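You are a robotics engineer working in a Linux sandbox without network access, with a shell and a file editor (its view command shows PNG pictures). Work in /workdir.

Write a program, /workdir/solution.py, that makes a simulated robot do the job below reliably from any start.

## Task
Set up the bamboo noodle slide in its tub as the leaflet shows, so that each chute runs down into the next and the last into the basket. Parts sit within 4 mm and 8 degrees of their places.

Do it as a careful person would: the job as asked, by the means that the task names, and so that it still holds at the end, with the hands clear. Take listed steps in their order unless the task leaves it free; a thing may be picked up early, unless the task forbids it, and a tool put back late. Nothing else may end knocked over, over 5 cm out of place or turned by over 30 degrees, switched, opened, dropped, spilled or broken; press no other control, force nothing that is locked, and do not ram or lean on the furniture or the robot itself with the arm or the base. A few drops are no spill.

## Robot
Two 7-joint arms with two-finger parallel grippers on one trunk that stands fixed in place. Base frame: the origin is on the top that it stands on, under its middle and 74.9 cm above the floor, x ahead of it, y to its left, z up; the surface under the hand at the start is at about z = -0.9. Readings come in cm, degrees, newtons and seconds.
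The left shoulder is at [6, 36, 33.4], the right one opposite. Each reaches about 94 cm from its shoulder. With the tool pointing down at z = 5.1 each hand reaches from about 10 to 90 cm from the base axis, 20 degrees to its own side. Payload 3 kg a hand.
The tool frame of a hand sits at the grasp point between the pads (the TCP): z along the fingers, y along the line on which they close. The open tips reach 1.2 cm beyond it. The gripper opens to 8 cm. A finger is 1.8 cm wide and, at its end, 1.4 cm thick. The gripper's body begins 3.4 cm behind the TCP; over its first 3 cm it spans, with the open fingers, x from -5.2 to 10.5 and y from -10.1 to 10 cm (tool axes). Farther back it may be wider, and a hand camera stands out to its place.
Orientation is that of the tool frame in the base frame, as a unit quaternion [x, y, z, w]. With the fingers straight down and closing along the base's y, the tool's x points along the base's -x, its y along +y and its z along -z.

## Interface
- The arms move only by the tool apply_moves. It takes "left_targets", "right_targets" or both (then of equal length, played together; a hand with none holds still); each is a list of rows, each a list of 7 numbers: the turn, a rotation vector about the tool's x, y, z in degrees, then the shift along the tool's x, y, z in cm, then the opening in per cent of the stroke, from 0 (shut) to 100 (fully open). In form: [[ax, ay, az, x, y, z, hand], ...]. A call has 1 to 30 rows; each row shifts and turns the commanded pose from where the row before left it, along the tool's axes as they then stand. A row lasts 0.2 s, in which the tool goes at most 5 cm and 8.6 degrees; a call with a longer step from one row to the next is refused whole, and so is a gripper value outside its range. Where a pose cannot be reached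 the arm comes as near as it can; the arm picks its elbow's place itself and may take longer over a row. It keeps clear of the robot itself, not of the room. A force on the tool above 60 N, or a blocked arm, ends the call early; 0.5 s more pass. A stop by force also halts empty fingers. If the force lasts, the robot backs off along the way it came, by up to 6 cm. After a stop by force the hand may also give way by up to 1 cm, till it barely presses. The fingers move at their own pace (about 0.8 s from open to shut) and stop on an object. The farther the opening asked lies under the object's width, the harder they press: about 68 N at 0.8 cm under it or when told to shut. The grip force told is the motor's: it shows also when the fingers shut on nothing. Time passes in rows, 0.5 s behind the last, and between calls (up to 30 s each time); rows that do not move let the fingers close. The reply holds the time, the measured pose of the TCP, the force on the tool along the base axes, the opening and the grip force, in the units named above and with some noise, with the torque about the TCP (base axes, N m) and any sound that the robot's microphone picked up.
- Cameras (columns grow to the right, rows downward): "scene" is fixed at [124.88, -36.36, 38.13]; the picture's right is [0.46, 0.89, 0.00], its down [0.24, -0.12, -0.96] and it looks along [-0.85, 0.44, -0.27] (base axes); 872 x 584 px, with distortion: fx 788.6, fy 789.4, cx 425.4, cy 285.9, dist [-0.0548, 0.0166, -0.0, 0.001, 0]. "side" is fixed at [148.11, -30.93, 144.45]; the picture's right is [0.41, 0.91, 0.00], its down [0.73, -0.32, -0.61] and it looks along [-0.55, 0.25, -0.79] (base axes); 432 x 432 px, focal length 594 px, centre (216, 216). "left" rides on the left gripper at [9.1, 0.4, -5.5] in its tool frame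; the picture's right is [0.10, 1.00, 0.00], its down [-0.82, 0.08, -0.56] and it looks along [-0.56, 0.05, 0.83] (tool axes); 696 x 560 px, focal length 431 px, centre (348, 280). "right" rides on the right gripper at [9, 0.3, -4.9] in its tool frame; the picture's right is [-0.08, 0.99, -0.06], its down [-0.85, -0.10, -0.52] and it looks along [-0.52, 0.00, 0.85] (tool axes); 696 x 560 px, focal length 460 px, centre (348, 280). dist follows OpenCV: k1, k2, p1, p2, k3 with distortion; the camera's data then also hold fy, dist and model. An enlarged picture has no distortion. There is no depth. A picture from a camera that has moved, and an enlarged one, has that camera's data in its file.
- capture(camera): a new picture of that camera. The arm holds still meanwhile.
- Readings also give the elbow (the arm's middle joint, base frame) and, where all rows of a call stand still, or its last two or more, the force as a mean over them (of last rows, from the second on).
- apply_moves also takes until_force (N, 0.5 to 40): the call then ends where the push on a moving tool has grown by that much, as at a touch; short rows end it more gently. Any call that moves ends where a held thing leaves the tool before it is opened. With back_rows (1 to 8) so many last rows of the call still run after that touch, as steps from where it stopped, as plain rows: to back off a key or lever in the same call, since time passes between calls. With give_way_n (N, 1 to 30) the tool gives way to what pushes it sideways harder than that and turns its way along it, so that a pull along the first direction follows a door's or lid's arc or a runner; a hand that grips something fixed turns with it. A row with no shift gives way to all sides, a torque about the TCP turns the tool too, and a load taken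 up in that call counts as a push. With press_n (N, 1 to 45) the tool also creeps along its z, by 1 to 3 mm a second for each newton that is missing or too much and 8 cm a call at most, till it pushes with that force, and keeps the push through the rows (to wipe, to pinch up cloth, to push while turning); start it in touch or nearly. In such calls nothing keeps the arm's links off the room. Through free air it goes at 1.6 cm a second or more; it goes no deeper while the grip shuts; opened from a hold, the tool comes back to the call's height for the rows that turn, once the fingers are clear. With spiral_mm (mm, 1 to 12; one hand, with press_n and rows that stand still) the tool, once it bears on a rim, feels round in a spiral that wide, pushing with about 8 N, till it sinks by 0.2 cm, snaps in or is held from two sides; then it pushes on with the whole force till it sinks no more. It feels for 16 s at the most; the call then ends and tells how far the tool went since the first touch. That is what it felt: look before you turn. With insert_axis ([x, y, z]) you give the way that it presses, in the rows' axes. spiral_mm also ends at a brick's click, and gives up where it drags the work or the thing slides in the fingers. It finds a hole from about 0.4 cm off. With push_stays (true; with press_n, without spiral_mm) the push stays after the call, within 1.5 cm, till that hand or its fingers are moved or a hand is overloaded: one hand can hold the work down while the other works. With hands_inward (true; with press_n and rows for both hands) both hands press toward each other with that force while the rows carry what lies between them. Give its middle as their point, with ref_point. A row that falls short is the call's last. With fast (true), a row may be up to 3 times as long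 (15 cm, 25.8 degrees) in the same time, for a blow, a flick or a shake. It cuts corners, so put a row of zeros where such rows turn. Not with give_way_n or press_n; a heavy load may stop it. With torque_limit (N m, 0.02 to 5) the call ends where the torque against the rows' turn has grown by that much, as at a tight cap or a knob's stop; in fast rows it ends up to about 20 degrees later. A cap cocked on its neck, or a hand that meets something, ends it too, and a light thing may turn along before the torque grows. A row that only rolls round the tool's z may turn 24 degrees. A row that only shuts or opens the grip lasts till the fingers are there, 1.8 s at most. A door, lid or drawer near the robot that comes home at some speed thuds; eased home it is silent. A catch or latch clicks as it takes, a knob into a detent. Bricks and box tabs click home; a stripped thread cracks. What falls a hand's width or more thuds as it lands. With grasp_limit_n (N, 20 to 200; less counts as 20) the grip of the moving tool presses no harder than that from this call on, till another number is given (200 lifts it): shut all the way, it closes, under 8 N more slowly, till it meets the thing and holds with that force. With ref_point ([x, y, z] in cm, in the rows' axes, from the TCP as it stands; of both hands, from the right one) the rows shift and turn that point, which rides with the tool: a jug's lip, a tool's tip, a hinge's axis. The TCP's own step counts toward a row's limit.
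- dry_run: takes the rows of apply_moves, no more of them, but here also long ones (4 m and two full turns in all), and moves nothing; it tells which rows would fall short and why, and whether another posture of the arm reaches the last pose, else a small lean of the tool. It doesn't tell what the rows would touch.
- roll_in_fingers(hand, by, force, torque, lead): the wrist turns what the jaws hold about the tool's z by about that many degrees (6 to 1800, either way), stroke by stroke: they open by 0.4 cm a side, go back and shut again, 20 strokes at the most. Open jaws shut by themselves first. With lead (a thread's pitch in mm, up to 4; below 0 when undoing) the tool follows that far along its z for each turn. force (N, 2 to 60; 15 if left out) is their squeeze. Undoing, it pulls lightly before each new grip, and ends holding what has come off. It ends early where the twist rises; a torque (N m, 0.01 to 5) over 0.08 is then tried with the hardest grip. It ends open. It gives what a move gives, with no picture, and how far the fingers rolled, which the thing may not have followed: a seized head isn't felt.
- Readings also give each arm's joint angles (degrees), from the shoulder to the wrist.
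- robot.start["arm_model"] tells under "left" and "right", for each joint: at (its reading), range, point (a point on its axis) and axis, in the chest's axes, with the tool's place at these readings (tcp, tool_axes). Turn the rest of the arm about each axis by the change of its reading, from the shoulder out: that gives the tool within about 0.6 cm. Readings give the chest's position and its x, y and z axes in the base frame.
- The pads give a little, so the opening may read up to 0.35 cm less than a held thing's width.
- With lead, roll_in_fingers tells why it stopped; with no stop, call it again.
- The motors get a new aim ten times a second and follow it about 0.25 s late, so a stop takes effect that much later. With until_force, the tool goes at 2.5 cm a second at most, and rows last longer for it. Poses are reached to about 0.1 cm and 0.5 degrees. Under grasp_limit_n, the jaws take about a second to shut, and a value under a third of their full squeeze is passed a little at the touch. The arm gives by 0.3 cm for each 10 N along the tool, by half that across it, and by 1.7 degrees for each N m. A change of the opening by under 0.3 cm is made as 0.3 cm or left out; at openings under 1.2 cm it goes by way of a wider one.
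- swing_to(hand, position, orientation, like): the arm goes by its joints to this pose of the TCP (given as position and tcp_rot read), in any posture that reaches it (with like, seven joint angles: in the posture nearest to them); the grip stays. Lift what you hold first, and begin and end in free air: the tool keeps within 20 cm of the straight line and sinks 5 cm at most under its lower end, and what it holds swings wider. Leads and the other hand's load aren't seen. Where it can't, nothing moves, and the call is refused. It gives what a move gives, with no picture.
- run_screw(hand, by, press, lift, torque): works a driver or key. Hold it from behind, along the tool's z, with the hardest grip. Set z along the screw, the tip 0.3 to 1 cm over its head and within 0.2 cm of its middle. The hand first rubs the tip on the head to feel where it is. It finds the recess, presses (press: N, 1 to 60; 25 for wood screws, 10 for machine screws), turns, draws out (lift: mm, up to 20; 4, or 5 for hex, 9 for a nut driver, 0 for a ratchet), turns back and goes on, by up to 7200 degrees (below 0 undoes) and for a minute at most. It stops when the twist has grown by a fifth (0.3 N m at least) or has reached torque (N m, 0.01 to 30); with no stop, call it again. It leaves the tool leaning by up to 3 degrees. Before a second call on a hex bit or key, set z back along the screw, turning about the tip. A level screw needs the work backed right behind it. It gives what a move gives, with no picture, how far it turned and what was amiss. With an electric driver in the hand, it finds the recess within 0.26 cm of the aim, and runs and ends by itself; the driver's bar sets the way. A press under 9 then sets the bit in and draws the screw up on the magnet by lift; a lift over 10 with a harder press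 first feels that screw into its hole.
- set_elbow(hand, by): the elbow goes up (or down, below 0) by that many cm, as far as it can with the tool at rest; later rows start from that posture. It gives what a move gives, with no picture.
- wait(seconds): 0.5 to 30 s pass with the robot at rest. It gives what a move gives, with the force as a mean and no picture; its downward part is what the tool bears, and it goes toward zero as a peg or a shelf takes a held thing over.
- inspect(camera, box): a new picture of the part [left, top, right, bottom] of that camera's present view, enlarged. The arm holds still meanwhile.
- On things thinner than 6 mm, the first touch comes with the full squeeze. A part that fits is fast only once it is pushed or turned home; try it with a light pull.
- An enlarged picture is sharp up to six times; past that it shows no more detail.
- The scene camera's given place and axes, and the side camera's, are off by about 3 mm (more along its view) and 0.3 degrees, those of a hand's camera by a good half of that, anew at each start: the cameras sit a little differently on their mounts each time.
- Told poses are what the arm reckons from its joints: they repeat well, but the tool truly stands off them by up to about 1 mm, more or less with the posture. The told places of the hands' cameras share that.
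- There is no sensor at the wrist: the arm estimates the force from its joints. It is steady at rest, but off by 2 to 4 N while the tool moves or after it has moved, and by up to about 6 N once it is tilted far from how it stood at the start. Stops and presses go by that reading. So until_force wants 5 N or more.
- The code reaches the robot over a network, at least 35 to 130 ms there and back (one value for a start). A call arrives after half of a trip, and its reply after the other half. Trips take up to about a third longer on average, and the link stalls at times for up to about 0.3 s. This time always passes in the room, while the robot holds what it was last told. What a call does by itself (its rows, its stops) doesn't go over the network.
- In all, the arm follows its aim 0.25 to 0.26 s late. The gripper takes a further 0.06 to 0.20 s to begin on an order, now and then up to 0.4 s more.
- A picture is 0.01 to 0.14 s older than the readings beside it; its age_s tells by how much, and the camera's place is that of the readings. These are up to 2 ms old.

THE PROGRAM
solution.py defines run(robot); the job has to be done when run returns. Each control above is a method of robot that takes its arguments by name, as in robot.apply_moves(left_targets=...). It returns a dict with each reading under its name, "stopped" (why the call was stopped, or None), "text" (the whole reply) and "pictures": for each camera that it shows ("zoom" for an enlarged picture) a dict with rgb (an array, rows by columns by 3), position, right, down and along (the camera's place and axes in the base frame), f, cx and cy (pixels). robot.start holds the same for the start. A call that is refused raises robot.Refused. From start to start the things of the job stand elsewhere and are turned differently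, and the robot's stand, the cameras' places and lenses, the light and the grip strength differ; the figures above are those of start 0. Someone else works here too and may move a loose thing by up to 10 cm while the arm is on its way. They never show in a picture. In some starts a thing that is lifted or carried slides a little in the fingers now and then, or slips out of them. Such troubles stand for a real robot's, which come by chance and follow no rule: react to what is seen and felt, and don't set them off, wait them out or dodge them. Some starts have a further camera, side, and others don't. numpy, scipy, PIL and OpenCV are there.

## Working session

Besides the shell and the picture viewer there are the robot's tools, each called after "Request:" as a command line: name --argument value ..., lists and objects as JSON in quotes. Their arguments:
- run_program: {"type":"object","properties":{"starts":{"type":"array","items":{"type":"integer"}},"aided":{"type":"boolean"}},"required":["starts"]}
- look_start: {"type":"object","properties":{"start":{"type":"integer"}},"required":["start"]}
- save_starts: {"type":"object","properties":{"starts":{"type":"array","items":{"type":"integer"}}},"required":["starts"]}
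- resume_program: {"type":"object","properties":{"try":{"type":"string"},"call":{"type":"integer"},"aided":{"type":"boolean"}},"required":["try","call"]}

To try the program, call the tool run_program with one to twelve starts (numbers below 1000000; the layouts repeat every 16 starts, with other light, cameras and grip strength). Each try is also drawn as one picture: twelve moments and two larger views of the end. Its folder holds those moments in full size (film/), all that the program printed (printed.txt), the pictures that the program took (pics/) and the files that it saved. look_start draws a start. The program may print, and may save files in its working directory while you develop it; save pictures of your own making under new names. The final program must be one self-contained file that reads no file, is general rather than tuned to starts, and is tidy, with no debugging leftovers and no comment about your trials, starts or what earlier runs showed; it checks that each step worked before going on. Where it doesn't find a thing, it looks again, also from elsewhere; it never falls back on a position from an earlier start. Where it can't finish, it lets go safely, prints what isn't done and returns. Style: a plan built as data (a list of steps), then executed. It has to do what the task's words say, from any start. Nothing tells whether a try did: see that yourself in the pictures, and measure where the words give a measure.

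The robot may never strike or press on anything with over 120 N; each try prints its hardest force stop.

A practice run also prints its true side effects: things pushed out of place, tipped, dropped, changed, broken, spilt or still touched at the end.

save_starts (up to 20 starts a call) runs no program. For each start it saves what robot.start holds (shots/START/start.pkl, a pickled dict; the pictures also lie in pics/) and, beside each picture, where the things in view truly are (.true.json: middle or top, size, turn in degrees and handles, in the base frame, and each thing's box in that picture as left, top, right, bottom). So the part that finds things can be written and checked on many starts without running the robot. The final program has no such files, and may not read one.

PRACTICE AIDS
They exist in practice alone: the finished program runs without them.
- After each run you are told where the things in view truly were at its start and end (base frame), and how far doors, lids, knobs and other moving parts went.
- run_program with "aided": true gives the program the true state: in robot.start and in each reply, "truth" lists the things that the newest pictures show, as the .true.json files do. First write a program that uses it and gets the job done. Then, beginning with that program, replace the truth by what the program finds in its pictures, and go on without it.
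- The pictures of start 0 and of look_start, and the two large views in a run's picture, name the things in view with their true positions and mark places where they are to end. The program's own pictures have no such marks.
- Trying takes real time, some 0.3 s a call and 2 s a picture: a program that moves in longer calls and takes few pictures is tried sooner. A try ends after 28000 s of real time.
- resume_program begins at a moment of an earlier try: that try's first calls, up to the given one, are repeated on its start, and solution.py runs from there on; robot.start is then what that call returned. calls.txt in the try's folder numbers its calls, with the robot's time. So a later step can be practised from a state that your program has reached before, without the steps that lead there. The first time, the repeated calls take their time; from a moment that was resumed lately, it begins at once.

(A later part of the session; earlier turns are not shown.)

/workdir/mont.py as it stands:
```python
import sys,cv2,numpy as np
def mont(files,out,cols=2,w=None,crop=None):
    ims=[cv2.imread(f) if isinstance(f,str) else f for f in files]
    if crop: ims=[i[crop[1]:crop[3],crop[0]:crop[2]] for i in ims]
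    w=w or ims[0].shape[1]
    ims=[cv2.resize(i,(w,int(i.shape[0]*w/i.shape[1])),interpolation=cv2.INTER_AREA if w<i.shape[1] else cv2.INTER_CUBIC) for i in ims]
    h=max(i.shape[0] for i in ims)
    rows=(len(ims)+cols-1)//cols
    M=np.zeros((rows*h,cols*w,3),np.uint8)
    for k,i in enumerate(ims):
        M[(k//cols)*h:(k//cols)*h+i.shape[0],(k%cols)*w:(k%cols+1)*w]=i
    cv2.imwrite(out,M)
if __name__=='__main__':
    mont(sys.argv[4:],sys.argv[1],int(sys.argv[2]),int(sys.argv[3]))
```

```bash
cd /workdir && cat > log.sh <<'E'
#!/bin/bash
for d in "$@"; do echo "== $d"; grep -E "reach|Looking|Not done|set up|no route|Error|Traceback|left at|gone|tubmoved| moved t" $d/printed.txt | cut -c1-150; done
E
chmod +x log.sh; ./log.sh runs/010_start32 runs/010_start38 runs/010_start46 runs/010_start63
```

```text
== runs/010_start32
   reach right basket [ 60.  -10.1   1.9] cost 3.8 grip 54 [ 4.1 -0.4  3.2] lean 20 open 2.2 
   left at [ 0.04 -0.07 -0.1 ] deg 2.9
   reach left tall [ 51.8 -17.7   8.7] cost 3.6 grip 0 [-0.  -0.  15.1] lean 0 open 5.9 
Looking again: the tall post doesn't go down into its place.
   reach left tall [ 56.1 -14.    8.8] cost 3.6 grip 0 [-0.  -0.  15.1] lean 0 open 5.9 
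Looking again: stopped in row 5 (left hand): the held thing left the tool; the commanded pose is now the measured one.
   reach right medium [44.3 -8.8  5.9] cost 3.3 grip 0 [-0.  -0.   9.4] lean 0 open 5.9 
Looking again: stopped in row 23 (right hand): the held thing left the tool; the commanded pose is now the measured one.
Looking again: no hand can get at the medium post.
Looking again: no hand can get at the medium post.
Looking again: no hand can get at the medium post.
Looking again: no hand can get at the medium post.
Looking again: no hand can get at the medium post.
Looking again: no hand can get at the medium post.
Looking again: no hand can get at the medium post.
Looking again: no hand can get at the medium post.
Looking again: no hand can get at the medium post.
Not done: medium post onto its peg; short post onto its peg; chute onto the short post, running into the basket; chute onto the medium post, running i
== runs/010_start38
   reach right basket [ 65.1 -14.9   2. ] cost 3.6 grip 50 [ 3.6 -2.   3.3] lean 20 open 2.2 
   left at [0.1  0.12 0.09] deg 2.6
   reach left tall [ 50.7 -10.6   9. ] cost 3.4 grip 0 [-0.  -0.  15.4] lean 0 open 6.0 
Looking again: the tall post doesn't go down into its place.
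   reach left tall [43.3 49.2  8.9] cost 3.8 grip 234 [ 0.   0.  15.4] lean 0 open 6.0 
   left at [ 0.05 -0.02  0.09] deg 1.0
   reach left medium [ 44.  -12.8   6.1] cost 3.4 grip 0 [0.  0.  9.6] lean 0 open 6.0 
   left at [-0.04  0.05  0.03] deg 1.4
   reach left short [ 45.5 -28.4   3.2] cost 4.3 grip 306 [-0.  -0.   3.8] lean 1 open 6.0 
   left at [ 0.04 -0.04 -0.06] deg 0.8
   reach left chute [60.5 41.9  2.9] cost 3.8 grip 24 [-1.   0.   4.1] lean 7 open 6.4 
   left at [-0.  0. -0.] deg 0.2
   reach left chute [49.6 41.7  2.9] cost 4.0 grip 24 [-1.   0.   4.1] lean 8 open 6.4 
   left at [ 0.02 -0.05  0.1 ] deg 0.5
   no route right 16 6.4
   reach right chute [22.8 39.1  2.2] cost 6.8 grip 40 [-1.   0.   4.1] lean 22 open 6.4 
      [39 tubmoved t=661 cpu=101] chute 0.00 [41.87 11.71 22.25] yaw 93.0 tilt 0.2 | tub 0.00 [49.16 13.51  0.77] yaw 93.0 tilt 0.0 | leaflet 0.64 [21
Looking again: the tub is no longer where it was.
   reach right chute [ 48.9 -21.    3.3] cost 3.4 grip 0 [-2.   0.   4.2] lean 15 open 6.4 
      [42 tubmoved t=825 cpu=134] chute 0.00 [41.79 11.59 22.14] yaw 93.0 tilt 0.1 | tub 0.00 [49.23 13.58  0.77] yaw 92.9 tilt 0.0 | leaflet 0.58 [21
Looking again: the tub is no longer where it was.
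   reach right chute [ 46.7 -14.2   3. ] cost 3.4 grip 0 [-2.   0.   4.2] lean 10 open 6.4 
      [45 tubmoved t=981 cpu=169] chute 0.00 [41.76 11.6  22.17] yaw 92.7 tilt 0.5 | tub 0.00 [49.23 13.56  0.8 ] yaw 93.0 tilt 0.0 | leaflet 0.64 [21
Looking again: the tub is no longer where it was.
   reach right chute [ 46.9 -14.3   3. ] cost 3.4 grip 0 [-2.   0.   4.2] lean 10 open 6.4 
      [48 tubmoved t=1137 cpu=206] chute 0.00 [41.87 11.72 22.  ] yaw 93.0 tilt 0.3 | tub 0.00 [49.21 13.59  0.8 ] yaw 93.0 tilt 0.0 | leaflet 0.64 [2
Looking again: the tub is no longer where it was.
   reach right chute [ 46.8 -14.2   3. ] cost 3.4 grip 0 [-2.   0.   4.2] lean 10 open 6.4 
      [51 tubmoved t=1291 cpu=237] chute 0.00 [41.75 11.7  22.07] yaw 92.8 tilt 0.1 | tub 0.00 [49.22 13.58  0.81] yaw 93.0 tilt 0.0 | leaflet 0.62 [2
Looking again: the tub is no longer where it was.
   reach right chute [ 46.8 -14.2   3. ] cost 3.4 grip 0 [-2.   0.   4.2] lean 10 open 6.4 
      [54 tubmoved t=1446 cpu=268] chute 0.00 [41.98 11.66 22.08] yaw 92.9 tilt 0.1 | tub 0.00 [49.21 13.59  0.78] yaw 92.9 tilt 0.0 | leaflet 0.61 [2
Looking again: the tub is no longer where it was.
Not done: chute onto the tall post, running into the middle chute
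== runs/010_start46
   reach right basket [ 57.5 -20.1   2.7] cost 3.2 grip 62 [3.9 2.  3.4] lean 20 open 2.2 
   left at [-0.04  0.09 -0.03] deg 3.0
   reach right tall [ 48.  -32.5   9.9] cost 3.2 grip 0 [-0.  -0.  16.2] lean 0 open 6.2 
   left at [-0.06 -0.06 -0.02] deg 1.4
   reach left medium [ 43.5 -23.3   6.9] cost 3.3 grip 0 [-0.  -0.  10.1] lean 0 open 6.2 
   left at [ 0.02 -0.01  0.01] deg 0.3
   reach right short [ 61.4 -38.5   3.8] cost 3.7 grip 144 [ 0. -0.  4.] lean 1 open 6.2 
   left at [ 0.03 -0.    0.05] deg 0.4
   reach left chute [63.4 35.3  3.7] cost 3.9 grip 24 [-1.   0.   4.3] lean 8 open 6.6 
   left at [ 0.02 -0.04  0.04] deg 0.2
   reach left chute [53.6 33.6  3.7] cost 3.3 grip 226 [ 2.  -0.   3.9] lean 8 open 6.6 
   left at [ 0.    0.01 -0.06] deg 0.2
   reach left chute [36.9 32.   1.8] cost 8.4 grip 455 [ 0.  -0.8  0.3] lean 15 open 4.3 STOPOVER
   left at [ 0.08  0.03 -0.04] deg 1.0
   reach right chute [ 43.  -27.7   2.6] cost 10.3 grip 453 [-8.4  0.   5.6] lean 41 open 2.0 STOPOVER
   left at [ 0.23 -0.06  0.05] deg 0.6
   reach right chute [ 44.4 -31.3   3.7] cost 3.6 grip 0 [-2.   0.   4.4] lean 8 open 6.6 
      [37 tubmoved t=545 cpu=68] chute 0.00 [42.42  0.68 21.53] yaw 82.5 tilt 0.1 | tub 0.00 [50.29  1.4   1.47] yaw 82.8 tilt 0.0 | leaflet 0.62 [23.
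Looking again: the tub is no longer where it was.
   reach right chute [ 45.3 -25.8   3.6] cost 3.4 grip 0 [-2.   0.   4.4] lean 8 open 6.6 
Looking again: the chute is not where it should be.
   reach right chute [ 50.9 -25.9   2.6] cost 10.3 grip 453 [-8.4  0.   5.6] lean 41 open 2.0 STOPOVER
   left at [ 0.06 -0.05  0.01] deg 0.3
   reach right chute [ 44.2 -31.3   3.7] cost 3.6 grip 0 [-2.   0.   4.4] lean 8 open 6.6 
      [47 tubmoved t=869 cpu=123] chute 0.00 [42.31  0.68 21.47] yaw 83.1 tilt 0.3 | tub 0.00 [50.29  1.41  1.44] yaw 82.9 tilt 0.0 | leaflet 0.59 [23
Looking again: the tub is no longer where it was.
   reach left chute [ 45.1 -25.9   3.6] cost 3.6 grip 226 [ 2.  -0.   3.9] lean 8 open 6.6 
      [50 tubmoved t=1016 cpu=145] chute 0.00 [42.14  0.68 23.56] yaw 83.3 tilt 0.2 | tub 0.00 [50.27  1.42  1.44] yaw 83.0 tilt 0.0 | leaflet 0.77 [2
Looking again: the tub is no longer where it was.
Not done: chute onto the tall post, running into the middle chute
== runs/010_start63
   reach right basket [ 59.4 -19.6   2.5] cost 3.6 grip 50 [ 3.5 -2.3  3.3] lean 20 open 2.2 
   left at [ 0.06  0.03 -0.  ] deg 0.2
   reach left tall [ 48.  -12.4   9.5] cost 3.2 grip 0 [-0.   0.  15.4] lean 0 open 6.0 
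   left at [-0.1   0.03 -0.07] deg 0.1
   reach right medium [ 49.1 -21.4   6.6] cost 3.5 grip 18 [-0.  -0.   9.6] lean 0 open 6.0 
   left at [0.05 0.02 0.03] deg 0.4
   reach right short [ 68.9 -34.3   1.4] cost 8.8 grip 228 [-0.2 -0.1  3.7] lean 45 open 6.0 STOPOVER
   left at [ 0.12 -0.05 -0.29] deg 13.1
   reach right short [ 47.2 -25.9   3.7] cost 4.2 grip 72 [-0.   0.   3.8] lean 1 open 6.0 
   left at [0.05 0.01 0.  ] deg 0.5
   reach left chute [37.  41.3  3.3] cost 6.2 grip 4 [-2.   0.   4.2] lean 23 open 6.4 
   left at [-0.05 -0.01  0.03] deg 0.7
   reach left chute [55.  40.9  3.3] cost 6.6 grip 246 [ 2.  -2.   3.9] lean 11 open 1.4 
   left at [ 0.03 -0.03 -0.03] deg 0.1
   reach left chute [48.6 39.8  3.3] cost 3.6 grip 244 [ 2.  -0.   3.7] lean 8 open 6.4 
      [34 tubmoved t=484 cpu=63] chute 0.00 [43.12  8.16 22.59] yaw 78.2 tilt 0.2 | tub 0.00 [50.95  8.34  1.29] yaw 78.3 tilt 0.0 | leaflet 0.74 [23.
Looking again: the tub is no longer where it was.
   reach right chute [ 46.8 -20.3   3.4] cost 3.3 grip 0 [-2.   0.   4.2] lean 8 open 6.4 
Looking again: stopped in row 6 (right hand): the held thing left the tool; the commanded pose is now the measured one.
   reach right chute [ 55.4 -19.4   2.4] cost 9.5 grip 510 [-8.   0.   5.3] lean 41 open 2.0 STOPOVER
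   left at [0.04 0.07 0.11] deg 0.1
   reach left chute [ 47.2 -25.7   3.5] cost 3.7 grip 244 [ 2.  -0.   3.7] lean 8 open 6.4 
   left at [ 0.01  0.04 -0.  ] deg 0.4
The slide is set up.
```

```bash
cd /workdir && sed -n '/reach left tall/,/reach right medium/p' runs/010_start32/printed.txt | grep -v -E "^         |settle|unmoved" | cut -c1-150 | head -60; echo; sed -n '/reach left tall/,/Looking/p' runs/010_start38/printed.txt | grep -v -E "^         |settle|unmoved" | cut -c1-150 | head -38
```

```text
   reach left tall [ 51.8 -17.7   8.7] cost 3.6 grip 0 [-0.  -0.  15.1] lean 0 open 5.9 
      [9 close t=198 cpu=38] tall 0.95 [ 51.99 -17.78   8.64] yaw -10.6 tilt 0.2 | tub 0.84 [44.08 12.08  0.73] yaw 107.4 tilt 0.0
   gripped 3.5 3.53 score 0.93 miss [-0.02  0.   -0.06]
   carry strain 1.7 rows 23 top 26
      [10 close t=215 cpu=40] tall 0.91 [37.43  8.26 11.41] yaw 44.8 tilt 0.1 | tub 0.83 [43.89 12.02  0.74] yaw 107.3 tilt 0.0
      in hand moved [ 0.1  -0.13 -0.15] [ -0.3  -0.3 -27.6]
   at [-0.05 -0.18  2.26] deg 27.5
   carry strain 1.7 rows 15 top 22
      [11 close t=220 cpu=41] tall 0.97 [37.43  8.46 11.23] yaw -5.2 tilt 0.3 | tub 0.85 [43.86 12.01  0.68] yaw 107.3 tilt 0.0
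      in hand moved [-0.02  0.01  0.05] [ 0.3  0.3 22.6]
   at [-0.05 -0.04  2.08] deg 22.6
   carry strain 1.6 rows 11 top 22
      [12 close t=224 cpu=42] tall 0.89 [37.52  8.39 11.35] yaw -17.9 tilt 0.1 | tub 0.84 [43.89 12.04  0.73] yaw 107.3 tilt 0.0
      in hand moved [-0.06 -0.12 -0.04] [-0.2  0.3 35.3]
   at [ 0.05 -0.08  2.2 ] deg 35.3
   carry strain 1.8 rows 17 top 22
      [13 close t=230 cpu=43] tall 0.96 [37.43  8.41 11.3 ] yaw 56.8 tilt 0.4 | tub 0.82 [43.91 12.04  0.73] yaw 107.3 tilt 0.0
      in hand moved [ 0.09  0.08 -0.03] [  0.1  -0.4 -39.6]
   at [-0.01 -0.1   2.15] deg 39.5
   carry strain 1.7 rows 15 top 22
      [14 close t=234 cpu=44] tall 0.90 [37.43  8.33 11.24] yaw 43.5 tilt 0.1 | tub 0.85 [43.89 12.03  0.74] yaw 107.3 tilt 0.0
      in hand moved [ 0.03 -0.05  0.02] [ -0.2  -0.2 -25.8]
   at [-0.06 -0.13  2.09] deg 26.1
   carry strain 1.7 rows 15 top 22
      [15 close t=239 cpu=45] tall 0.98 [37.35  8.35 11.24] yaw 18.1 tilt 0.5 | tub 0.85 [43.83 12.01  0.71] yaw 107.3 tilt 0.0
      in hand moved [ 0.04 -0.    0.03] [ 0.1 -0.1 -0.5]
   at [-0.12 -0.18  2.09] deg 0.8
   touched True [-0.02 -0.02  1.35] [-0.4, -1.5, 2.5]
      [16 close t=246 cpu=46] tall 0.99 [37.51  8.49 10.52] yaw 21.5 tilt 0.4 | tub 0.84 [43.87 12.01  0.74] yaw 107.3 tilt 0.0
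      in hand moved [-0.04  0.03 -0.02] [ 0.1  0.1 -3.9]
   at [ 0.01 -0.04  1.37] deg 4.2
   touched True [-0.03 -0.05  1.36] [1.8, -0.4, 1.4]
      [17 close t=251 cpu=47] tall 0.98 [37.43  8.44 10.51] yaw 21.8 tilt 0.0 | tub 0.84 [43.88 12.    0.74] yaw 107.3 tilt 0.0
      in hand moved [-0.01  0.01 -0.01] [-0.1  0.1 -4.3]
   at [-0.05 -0.03  1.37] deg 4.4
   touched True [0.03 0.04 1.38] [1.0, -1.2, 2.8]
Looking again: the tall post doesn't go down into its place.
   carry strain 1.5 rows 23 top 30
      [18 survey t=359 cpu=76] tub 0.77 [43.86 11.96  0.76] yaw 107.4 tilt 0.0
Next: tall post onto its peg.
   reach left tall [ 56.1 -14.    8.8] cost 3.6 grip 0 [-0.  -0.  15.1] lean 0 open 5.9 
      [19 close t=397 cpu=77] tall 0.83 [ 56.11 -14.05   8.69] yaw -11.8 tilt 0.1 | tub 0.77 [43.86 11.96  0.76] yaw 107.4 tilt 0.0
   gripped 3.52 3.53 score 0.81 miss [-0.    0.03  0.04]
   carry strain 1.7 rows 24 top 32
      [20 close t=412 cpu=79] tall 0.92 [37.27  8.25 11.5 ] yaw 45.5 tilt 0.5 | tub 0.84 [43.89 12.04  0.75] yaw 107.3 tilt 0.0
      in hand moved [-0.05 -0.07 -0.08] [ -0.3   0.3 -28.2]
   at [-0.07 -0.1   2.33] deg 28.1
   carry strain 1.7 rows 15 top 22
      [21 close t=416 cpu=80] tall 0.97 [37.25  8.29 11.41] yaw -5.1 tilt 0.5 | tub 0.84 [43.88 12.    0.73] yaw 107.3 tilt 0.0
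      in hand moved [-0.04  0.04 -0.  ] [ 0.1  0.1 22.7]
   at [-0.02 -0.12  2.24] deg 22.5
   carry strain 1.6 rows 11 top 22
      [22 close t=420 cpu=81] tall 0.91 [37.22  8.31 11.43] yaw 45.6 tilt 0.2 | tub 0.84 [43.88 12.03  0.74] yaw 107.3 tilt 0.0
      in hand moved [ 0.02 -0.07 -0.  ] [ -0.1  -0.  -28.5]
   at [-0.06 -0.06  2.26] deg 28.2
   carry strain 1.7 rows 15 top 22
Looking again: stopped in row 5 (left hand): the held thing left the tool; the commanded pose is now the measured one.
      [23 survey t=512 cpu=109] tub 0.69 [43.85 11.95  0.74] yaw 107.3 tilt 0.0
Next: medium post onto its peg.
   reach right medium [44.3 -8.8  5.9] cost 3.3 grip 0 [-0.  -0.   9.4] lean 0 open 5.9 

   reach left tall [ 50.7 -10.6   9. ] cost 3.4 grip 0 [-0.  -0.  15.4] lean 0 open 6.0 
      [8 close t=194 cpu=43] tall 0.88 [ 50.67 -10.59   8.98] yaw -12.3 tilt 0.2 | tub 0.77 [49.7  13.57  0.87] yaw 91.4 tilt 0.0
   gripped 3.59 3.6 score 0.81 miss [ 0.03  0.02 -0.05]
   carry strain 1.5 rows 17 top 26
      [9 close t=210 cpu=44] tall 0.94 [42.19 11.84 11.66] yaw -1.2 tilt 0.1 | tub 0.79 [49.75 13.44  0.88] yaw 91.6 tilt 0.0
      in hand moved [-0.03 -0.05 -0.05] [-0.2 -0.1  2.8]
   at [-0.05 -0.03  2.23] deg 2.7
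   touched True [ 0.05 -0.1   0.61] [0.4, -0.5, -3.3]
      [10 close t=216 cpu=45] tall 0.97 [42.25 11.82 10.05] yaw 5.0 tilt 0.5 | tub 0.76 [49.74 13.48  0.93] yaw 91.5 tilt 0.0
      in hand moved [-0.   -0.01 -0.01] [ 0.   0.1 -3.5]
   at [ 0.03 -0.13  0.62] deg 3.6
   touched True [-0.01  0.03  1.48] [0.8, -0.3, 0.1]
      [11 close t=223 cpu=46] tall 0.96 [42.21 11.81 10.91] yaw 0.1 tilt 0.7 | tub 0.77 [49.23 13.64  0.91] yaw 93.1 tilt 0.0
      in hand moved [0.04 0.01 0.  ] [0.1 0.2 1.4]
   at [-0.12 -0.    1.48] deg 1.5
   touched True [ 0.02 -0.07  1.41] [-1.3, -0.4, 1.6]
      [12 close t=230 cpu=47] tall 0.94 [42.24 11.82 10.81] yaw 0.8 tilt 0.1 | tub 0.58 [49.1  13.65  0.85] yaw 92.5 tilt 0.0
      in hand moved [-0.01  0.01  0.02] [-0.   0.2  0.7]
   at [-0.02 -0.06  1.39] deg 0.7
   touched True [-0.01 -0.02  1.37] [-2.1, -1.5, 1.3]
      [13 close t=235 cpu=48] tall 0.96 [42.26 11.88 10.79] yaw 5.3 tilt 0.3 | tub 0.57 [49.12 13.65  0.83] yaw 92.4 tilt 0.0
      in hand moved [-0.03  0.01  0.  ] [-0.1  0.2 -3.9]
   at [-0.04 -0.01  1.37] deg 3.8
   touched True [ 0.03 -0.    1.38] [-1.3, -0.9, 1.6]
      [14 close t=241 cpu=49] tall 0.96 [42.22 11.83 10.82] yaw -1.5 tilt 0.2 | tub 0.57 [49.13 13.63  0.85] yaw 92.5 tilt 0.0
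      in hand moved [ 0.01 -0.03 -0.01] [0.  0.  3.1]
   at [ 0.01 -0.04  1.39] deg 3.0
   touched True [-0.04  0.04  1.38] [-1.8, -1.2, 1.5]
      [15 close t=247 cpu=50] tall 0.96 [42.14 11.94 10.81] yaw 3.8 tilt 0.1 | tub 0.58 [49.1  13.65  0.83] yaw 92.5 tilt 0.0
      in hand moved [0.01 0.02 0.  ] [-0.1  0.1 -2.6]
   at [-0.09  0.07  1.38] deg 2.4
   touched True [-0.04 -0.05  1.38] [-0.6, -0.7, 1.0]
      [16 close t=255 cpu=51] tall 0.95 [42.14 11.82 10.81] yaw -1.0 tilt 0.1 | tub 0.58 [49.1  13.63  0.84] yaw 92.5 tilt 0.0
      in hand moved [ 0.    0.01 -0.  ] [0.  0.2 2.7]
   at [-0.11 -0.05  1.38] deg 2.5
   touched True [-0.01  0.04  1.39] [-0.8, 0.1, 1.0]
Looking again: the tall post doesn't go down into its place.
   reach left tall [43.3 49.2  8.9] cost 3.8 grip 234 [ 0.   0.  15.4] lean 0 open 6.0 
```

```bash
cd /workdir && python3 mont.py tmp/m.png 1 1400 runs/010_start32/d007_close.jpg runs/010_start32/d009_close.jpg; grep -n -B12 "the chute is not where" runs/010_start46/printed.txt | cut -c1-170; ls runs/010_start32/pics | head -50 | tr '\n' ' '
```

```text
192-      [38 survey t=646 cpu=88] tub 0.79 [50.25  1.43  1.45] yaw 82.9 tilt 0.0
193-         leaflet 0.77 [23.63  3.73 13.23] yaw 8.1 tilt 0.0
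194-         medium 0.79 [49.06  9.44  7.39] yaw -7.4 tilt 0.1
195-         chute 0.76 [48.94  9.44 15.46] yaw -7.1 tilt 0.1
196-         short 0.73 [57.78  2.71  4.37] yaw -6.8 tilt 0.3
197-         chute 0.57 [57.86  2.76  9.36] yaw -97.1 tilt 0.2
198-         chute 0.69 [ 45.28 -25.82   3.63] yaw 60.3 tilt 0.1
199-         basket 0.63 [55.41 -7.25  3.18] yaw 0.3 tilt 0.5
200-         tall 0.62 [42.26  0.82 10.43] yaw -7.4 tilt 0.1
201-Next: chute onto the tall post, running into the middle chute.
202-   reach right chute [ 45.3 -25.8   3.6] cost 3.4 grip 0 [-2.   0.   4.4] lean 8 open 6.6 
203-      [39 close t=671 cpu=89] chute 0.26 [ 46.3  -23.94   2.36] yaw 62.1 tilt 8.6 | tub 0.79 [50.25  1.43  1.45] yaw 82.9 tilt 0.0
204:Looking again: the chute is not where it should be.
000_left.json 000_left.png 000_right.json 000_right.png 000_scene.json 000_scene.png 000_side.json 000_side.png 012_left.json 012_left.png 015_left.json 015_left.png 019_left.json 019_left.png 022_left.json 022_left.png 026_left.json 026_left.png 029_left.json 029_left.png 038_right.json 038_right.png 042_right.json 042_right.png 046_right.json 046_right.png 049_right.json 049_right.png 053_right.json 053_right.png 057_right.json 057_right.png 062_zoom.json 062_zoom.png 068_right.json 068_right.png 069_zoom.json 069_zoom.png 070_zoom.json 070_zoom.png 077_right.json 077_right.png 078_zoom.json 078_zoom.png 085_right.json 085_right.png 086_zoom.json 086_zoom.png 092_right.json 092_right.png 
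```

View /workdir/tmp/m.png

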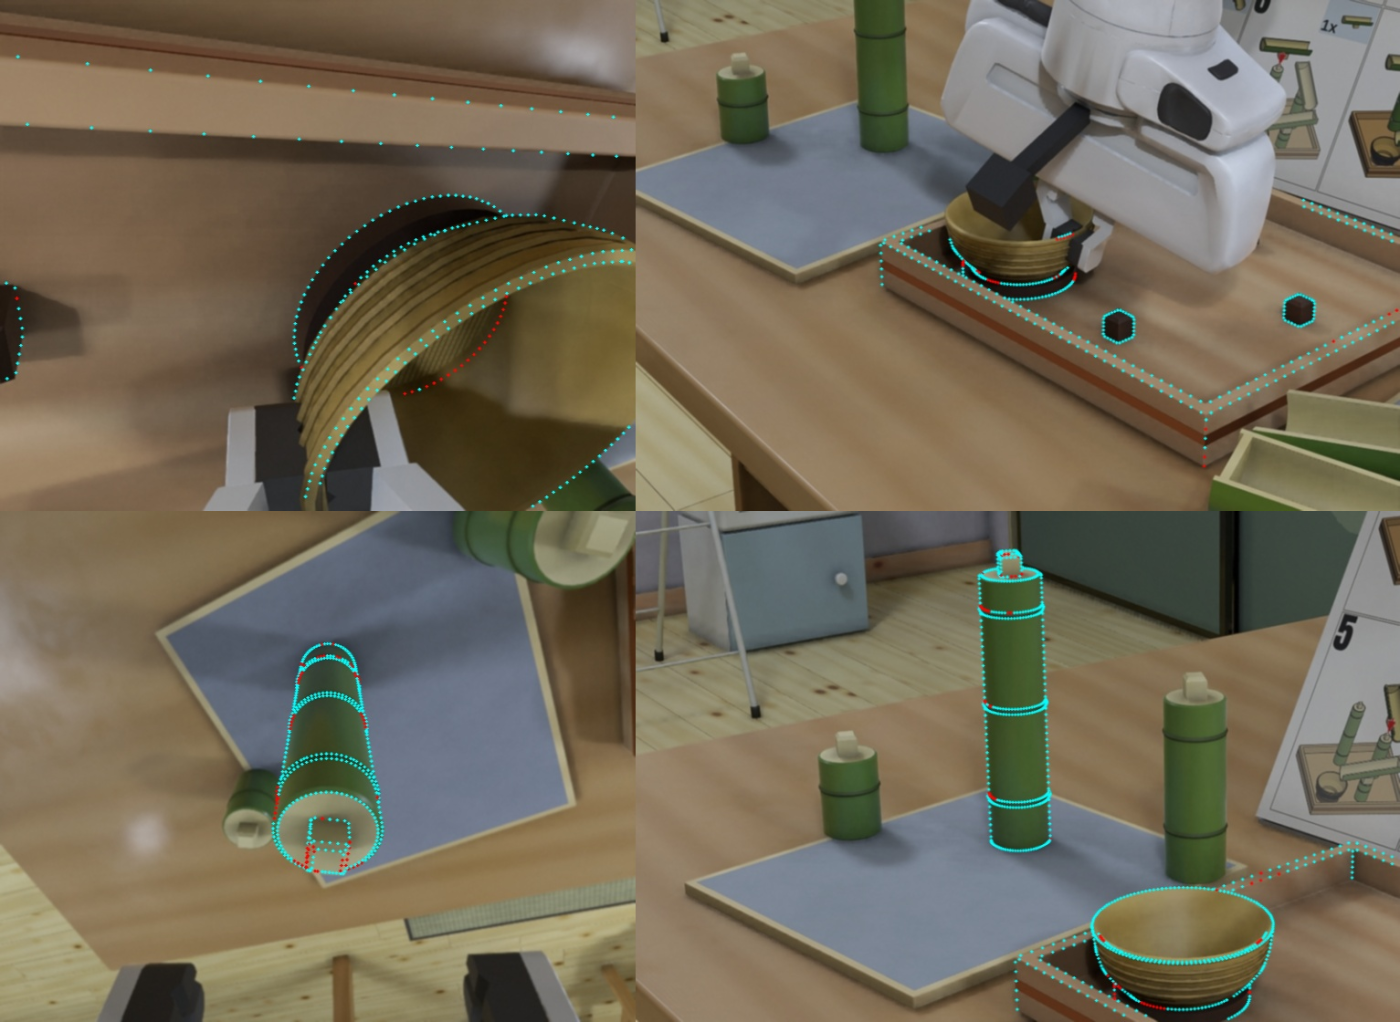

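```bash
cd /workdir && python3 mont.py tmp/m.png 1 1300 runs/010_start38/d010_close.jpg runs/010_start38/d012_close.jpg runs/010_start46/d039_close.jpg; ls runs/010_start38/pics | grep -E "^1[0-4].*png" | tr '\n' ' '; sed -n 112,135p runs/010_start38/calls.txt | cut -c1-260
```

```text
100_zoom.png 105_right.png 106_zoom.png 109_right.png 110_zoom.png 119_left.png 120_zoom.png 121_zoom.png 128_left.png 129_zoom.png 134_left.png 135_zoom.png 140_left.png 141_zoom.png 147_left.png 148_zoom.png 112 210.6 s inspect
113 212.7 s apply_moves
114 213.7 s apply_moves
115 216.1 s apply_moves
116 216.1 s capture
117 216.3 s inspect
118 218.3 s apply_moves
119 219.5 s apply_moves
120 220.5 s apply_moves
121 221.5 s apply_moves
122 223.1 s apply_moves
123 223.2 s capture
124 223.3 s inspect
125 225.2 s apply_moves
126 226.2 s apply_moves
127 227.2 s apply_moves
128 228.1 s apply_moves
129 229.8 s apply_moves
130 229.9 s capture
131 230.1 s inspect
132 231.9 s apply_moves
133 232.9 s apply_moves
134 234.7 s apply_moves
135 234.8 s capture
```

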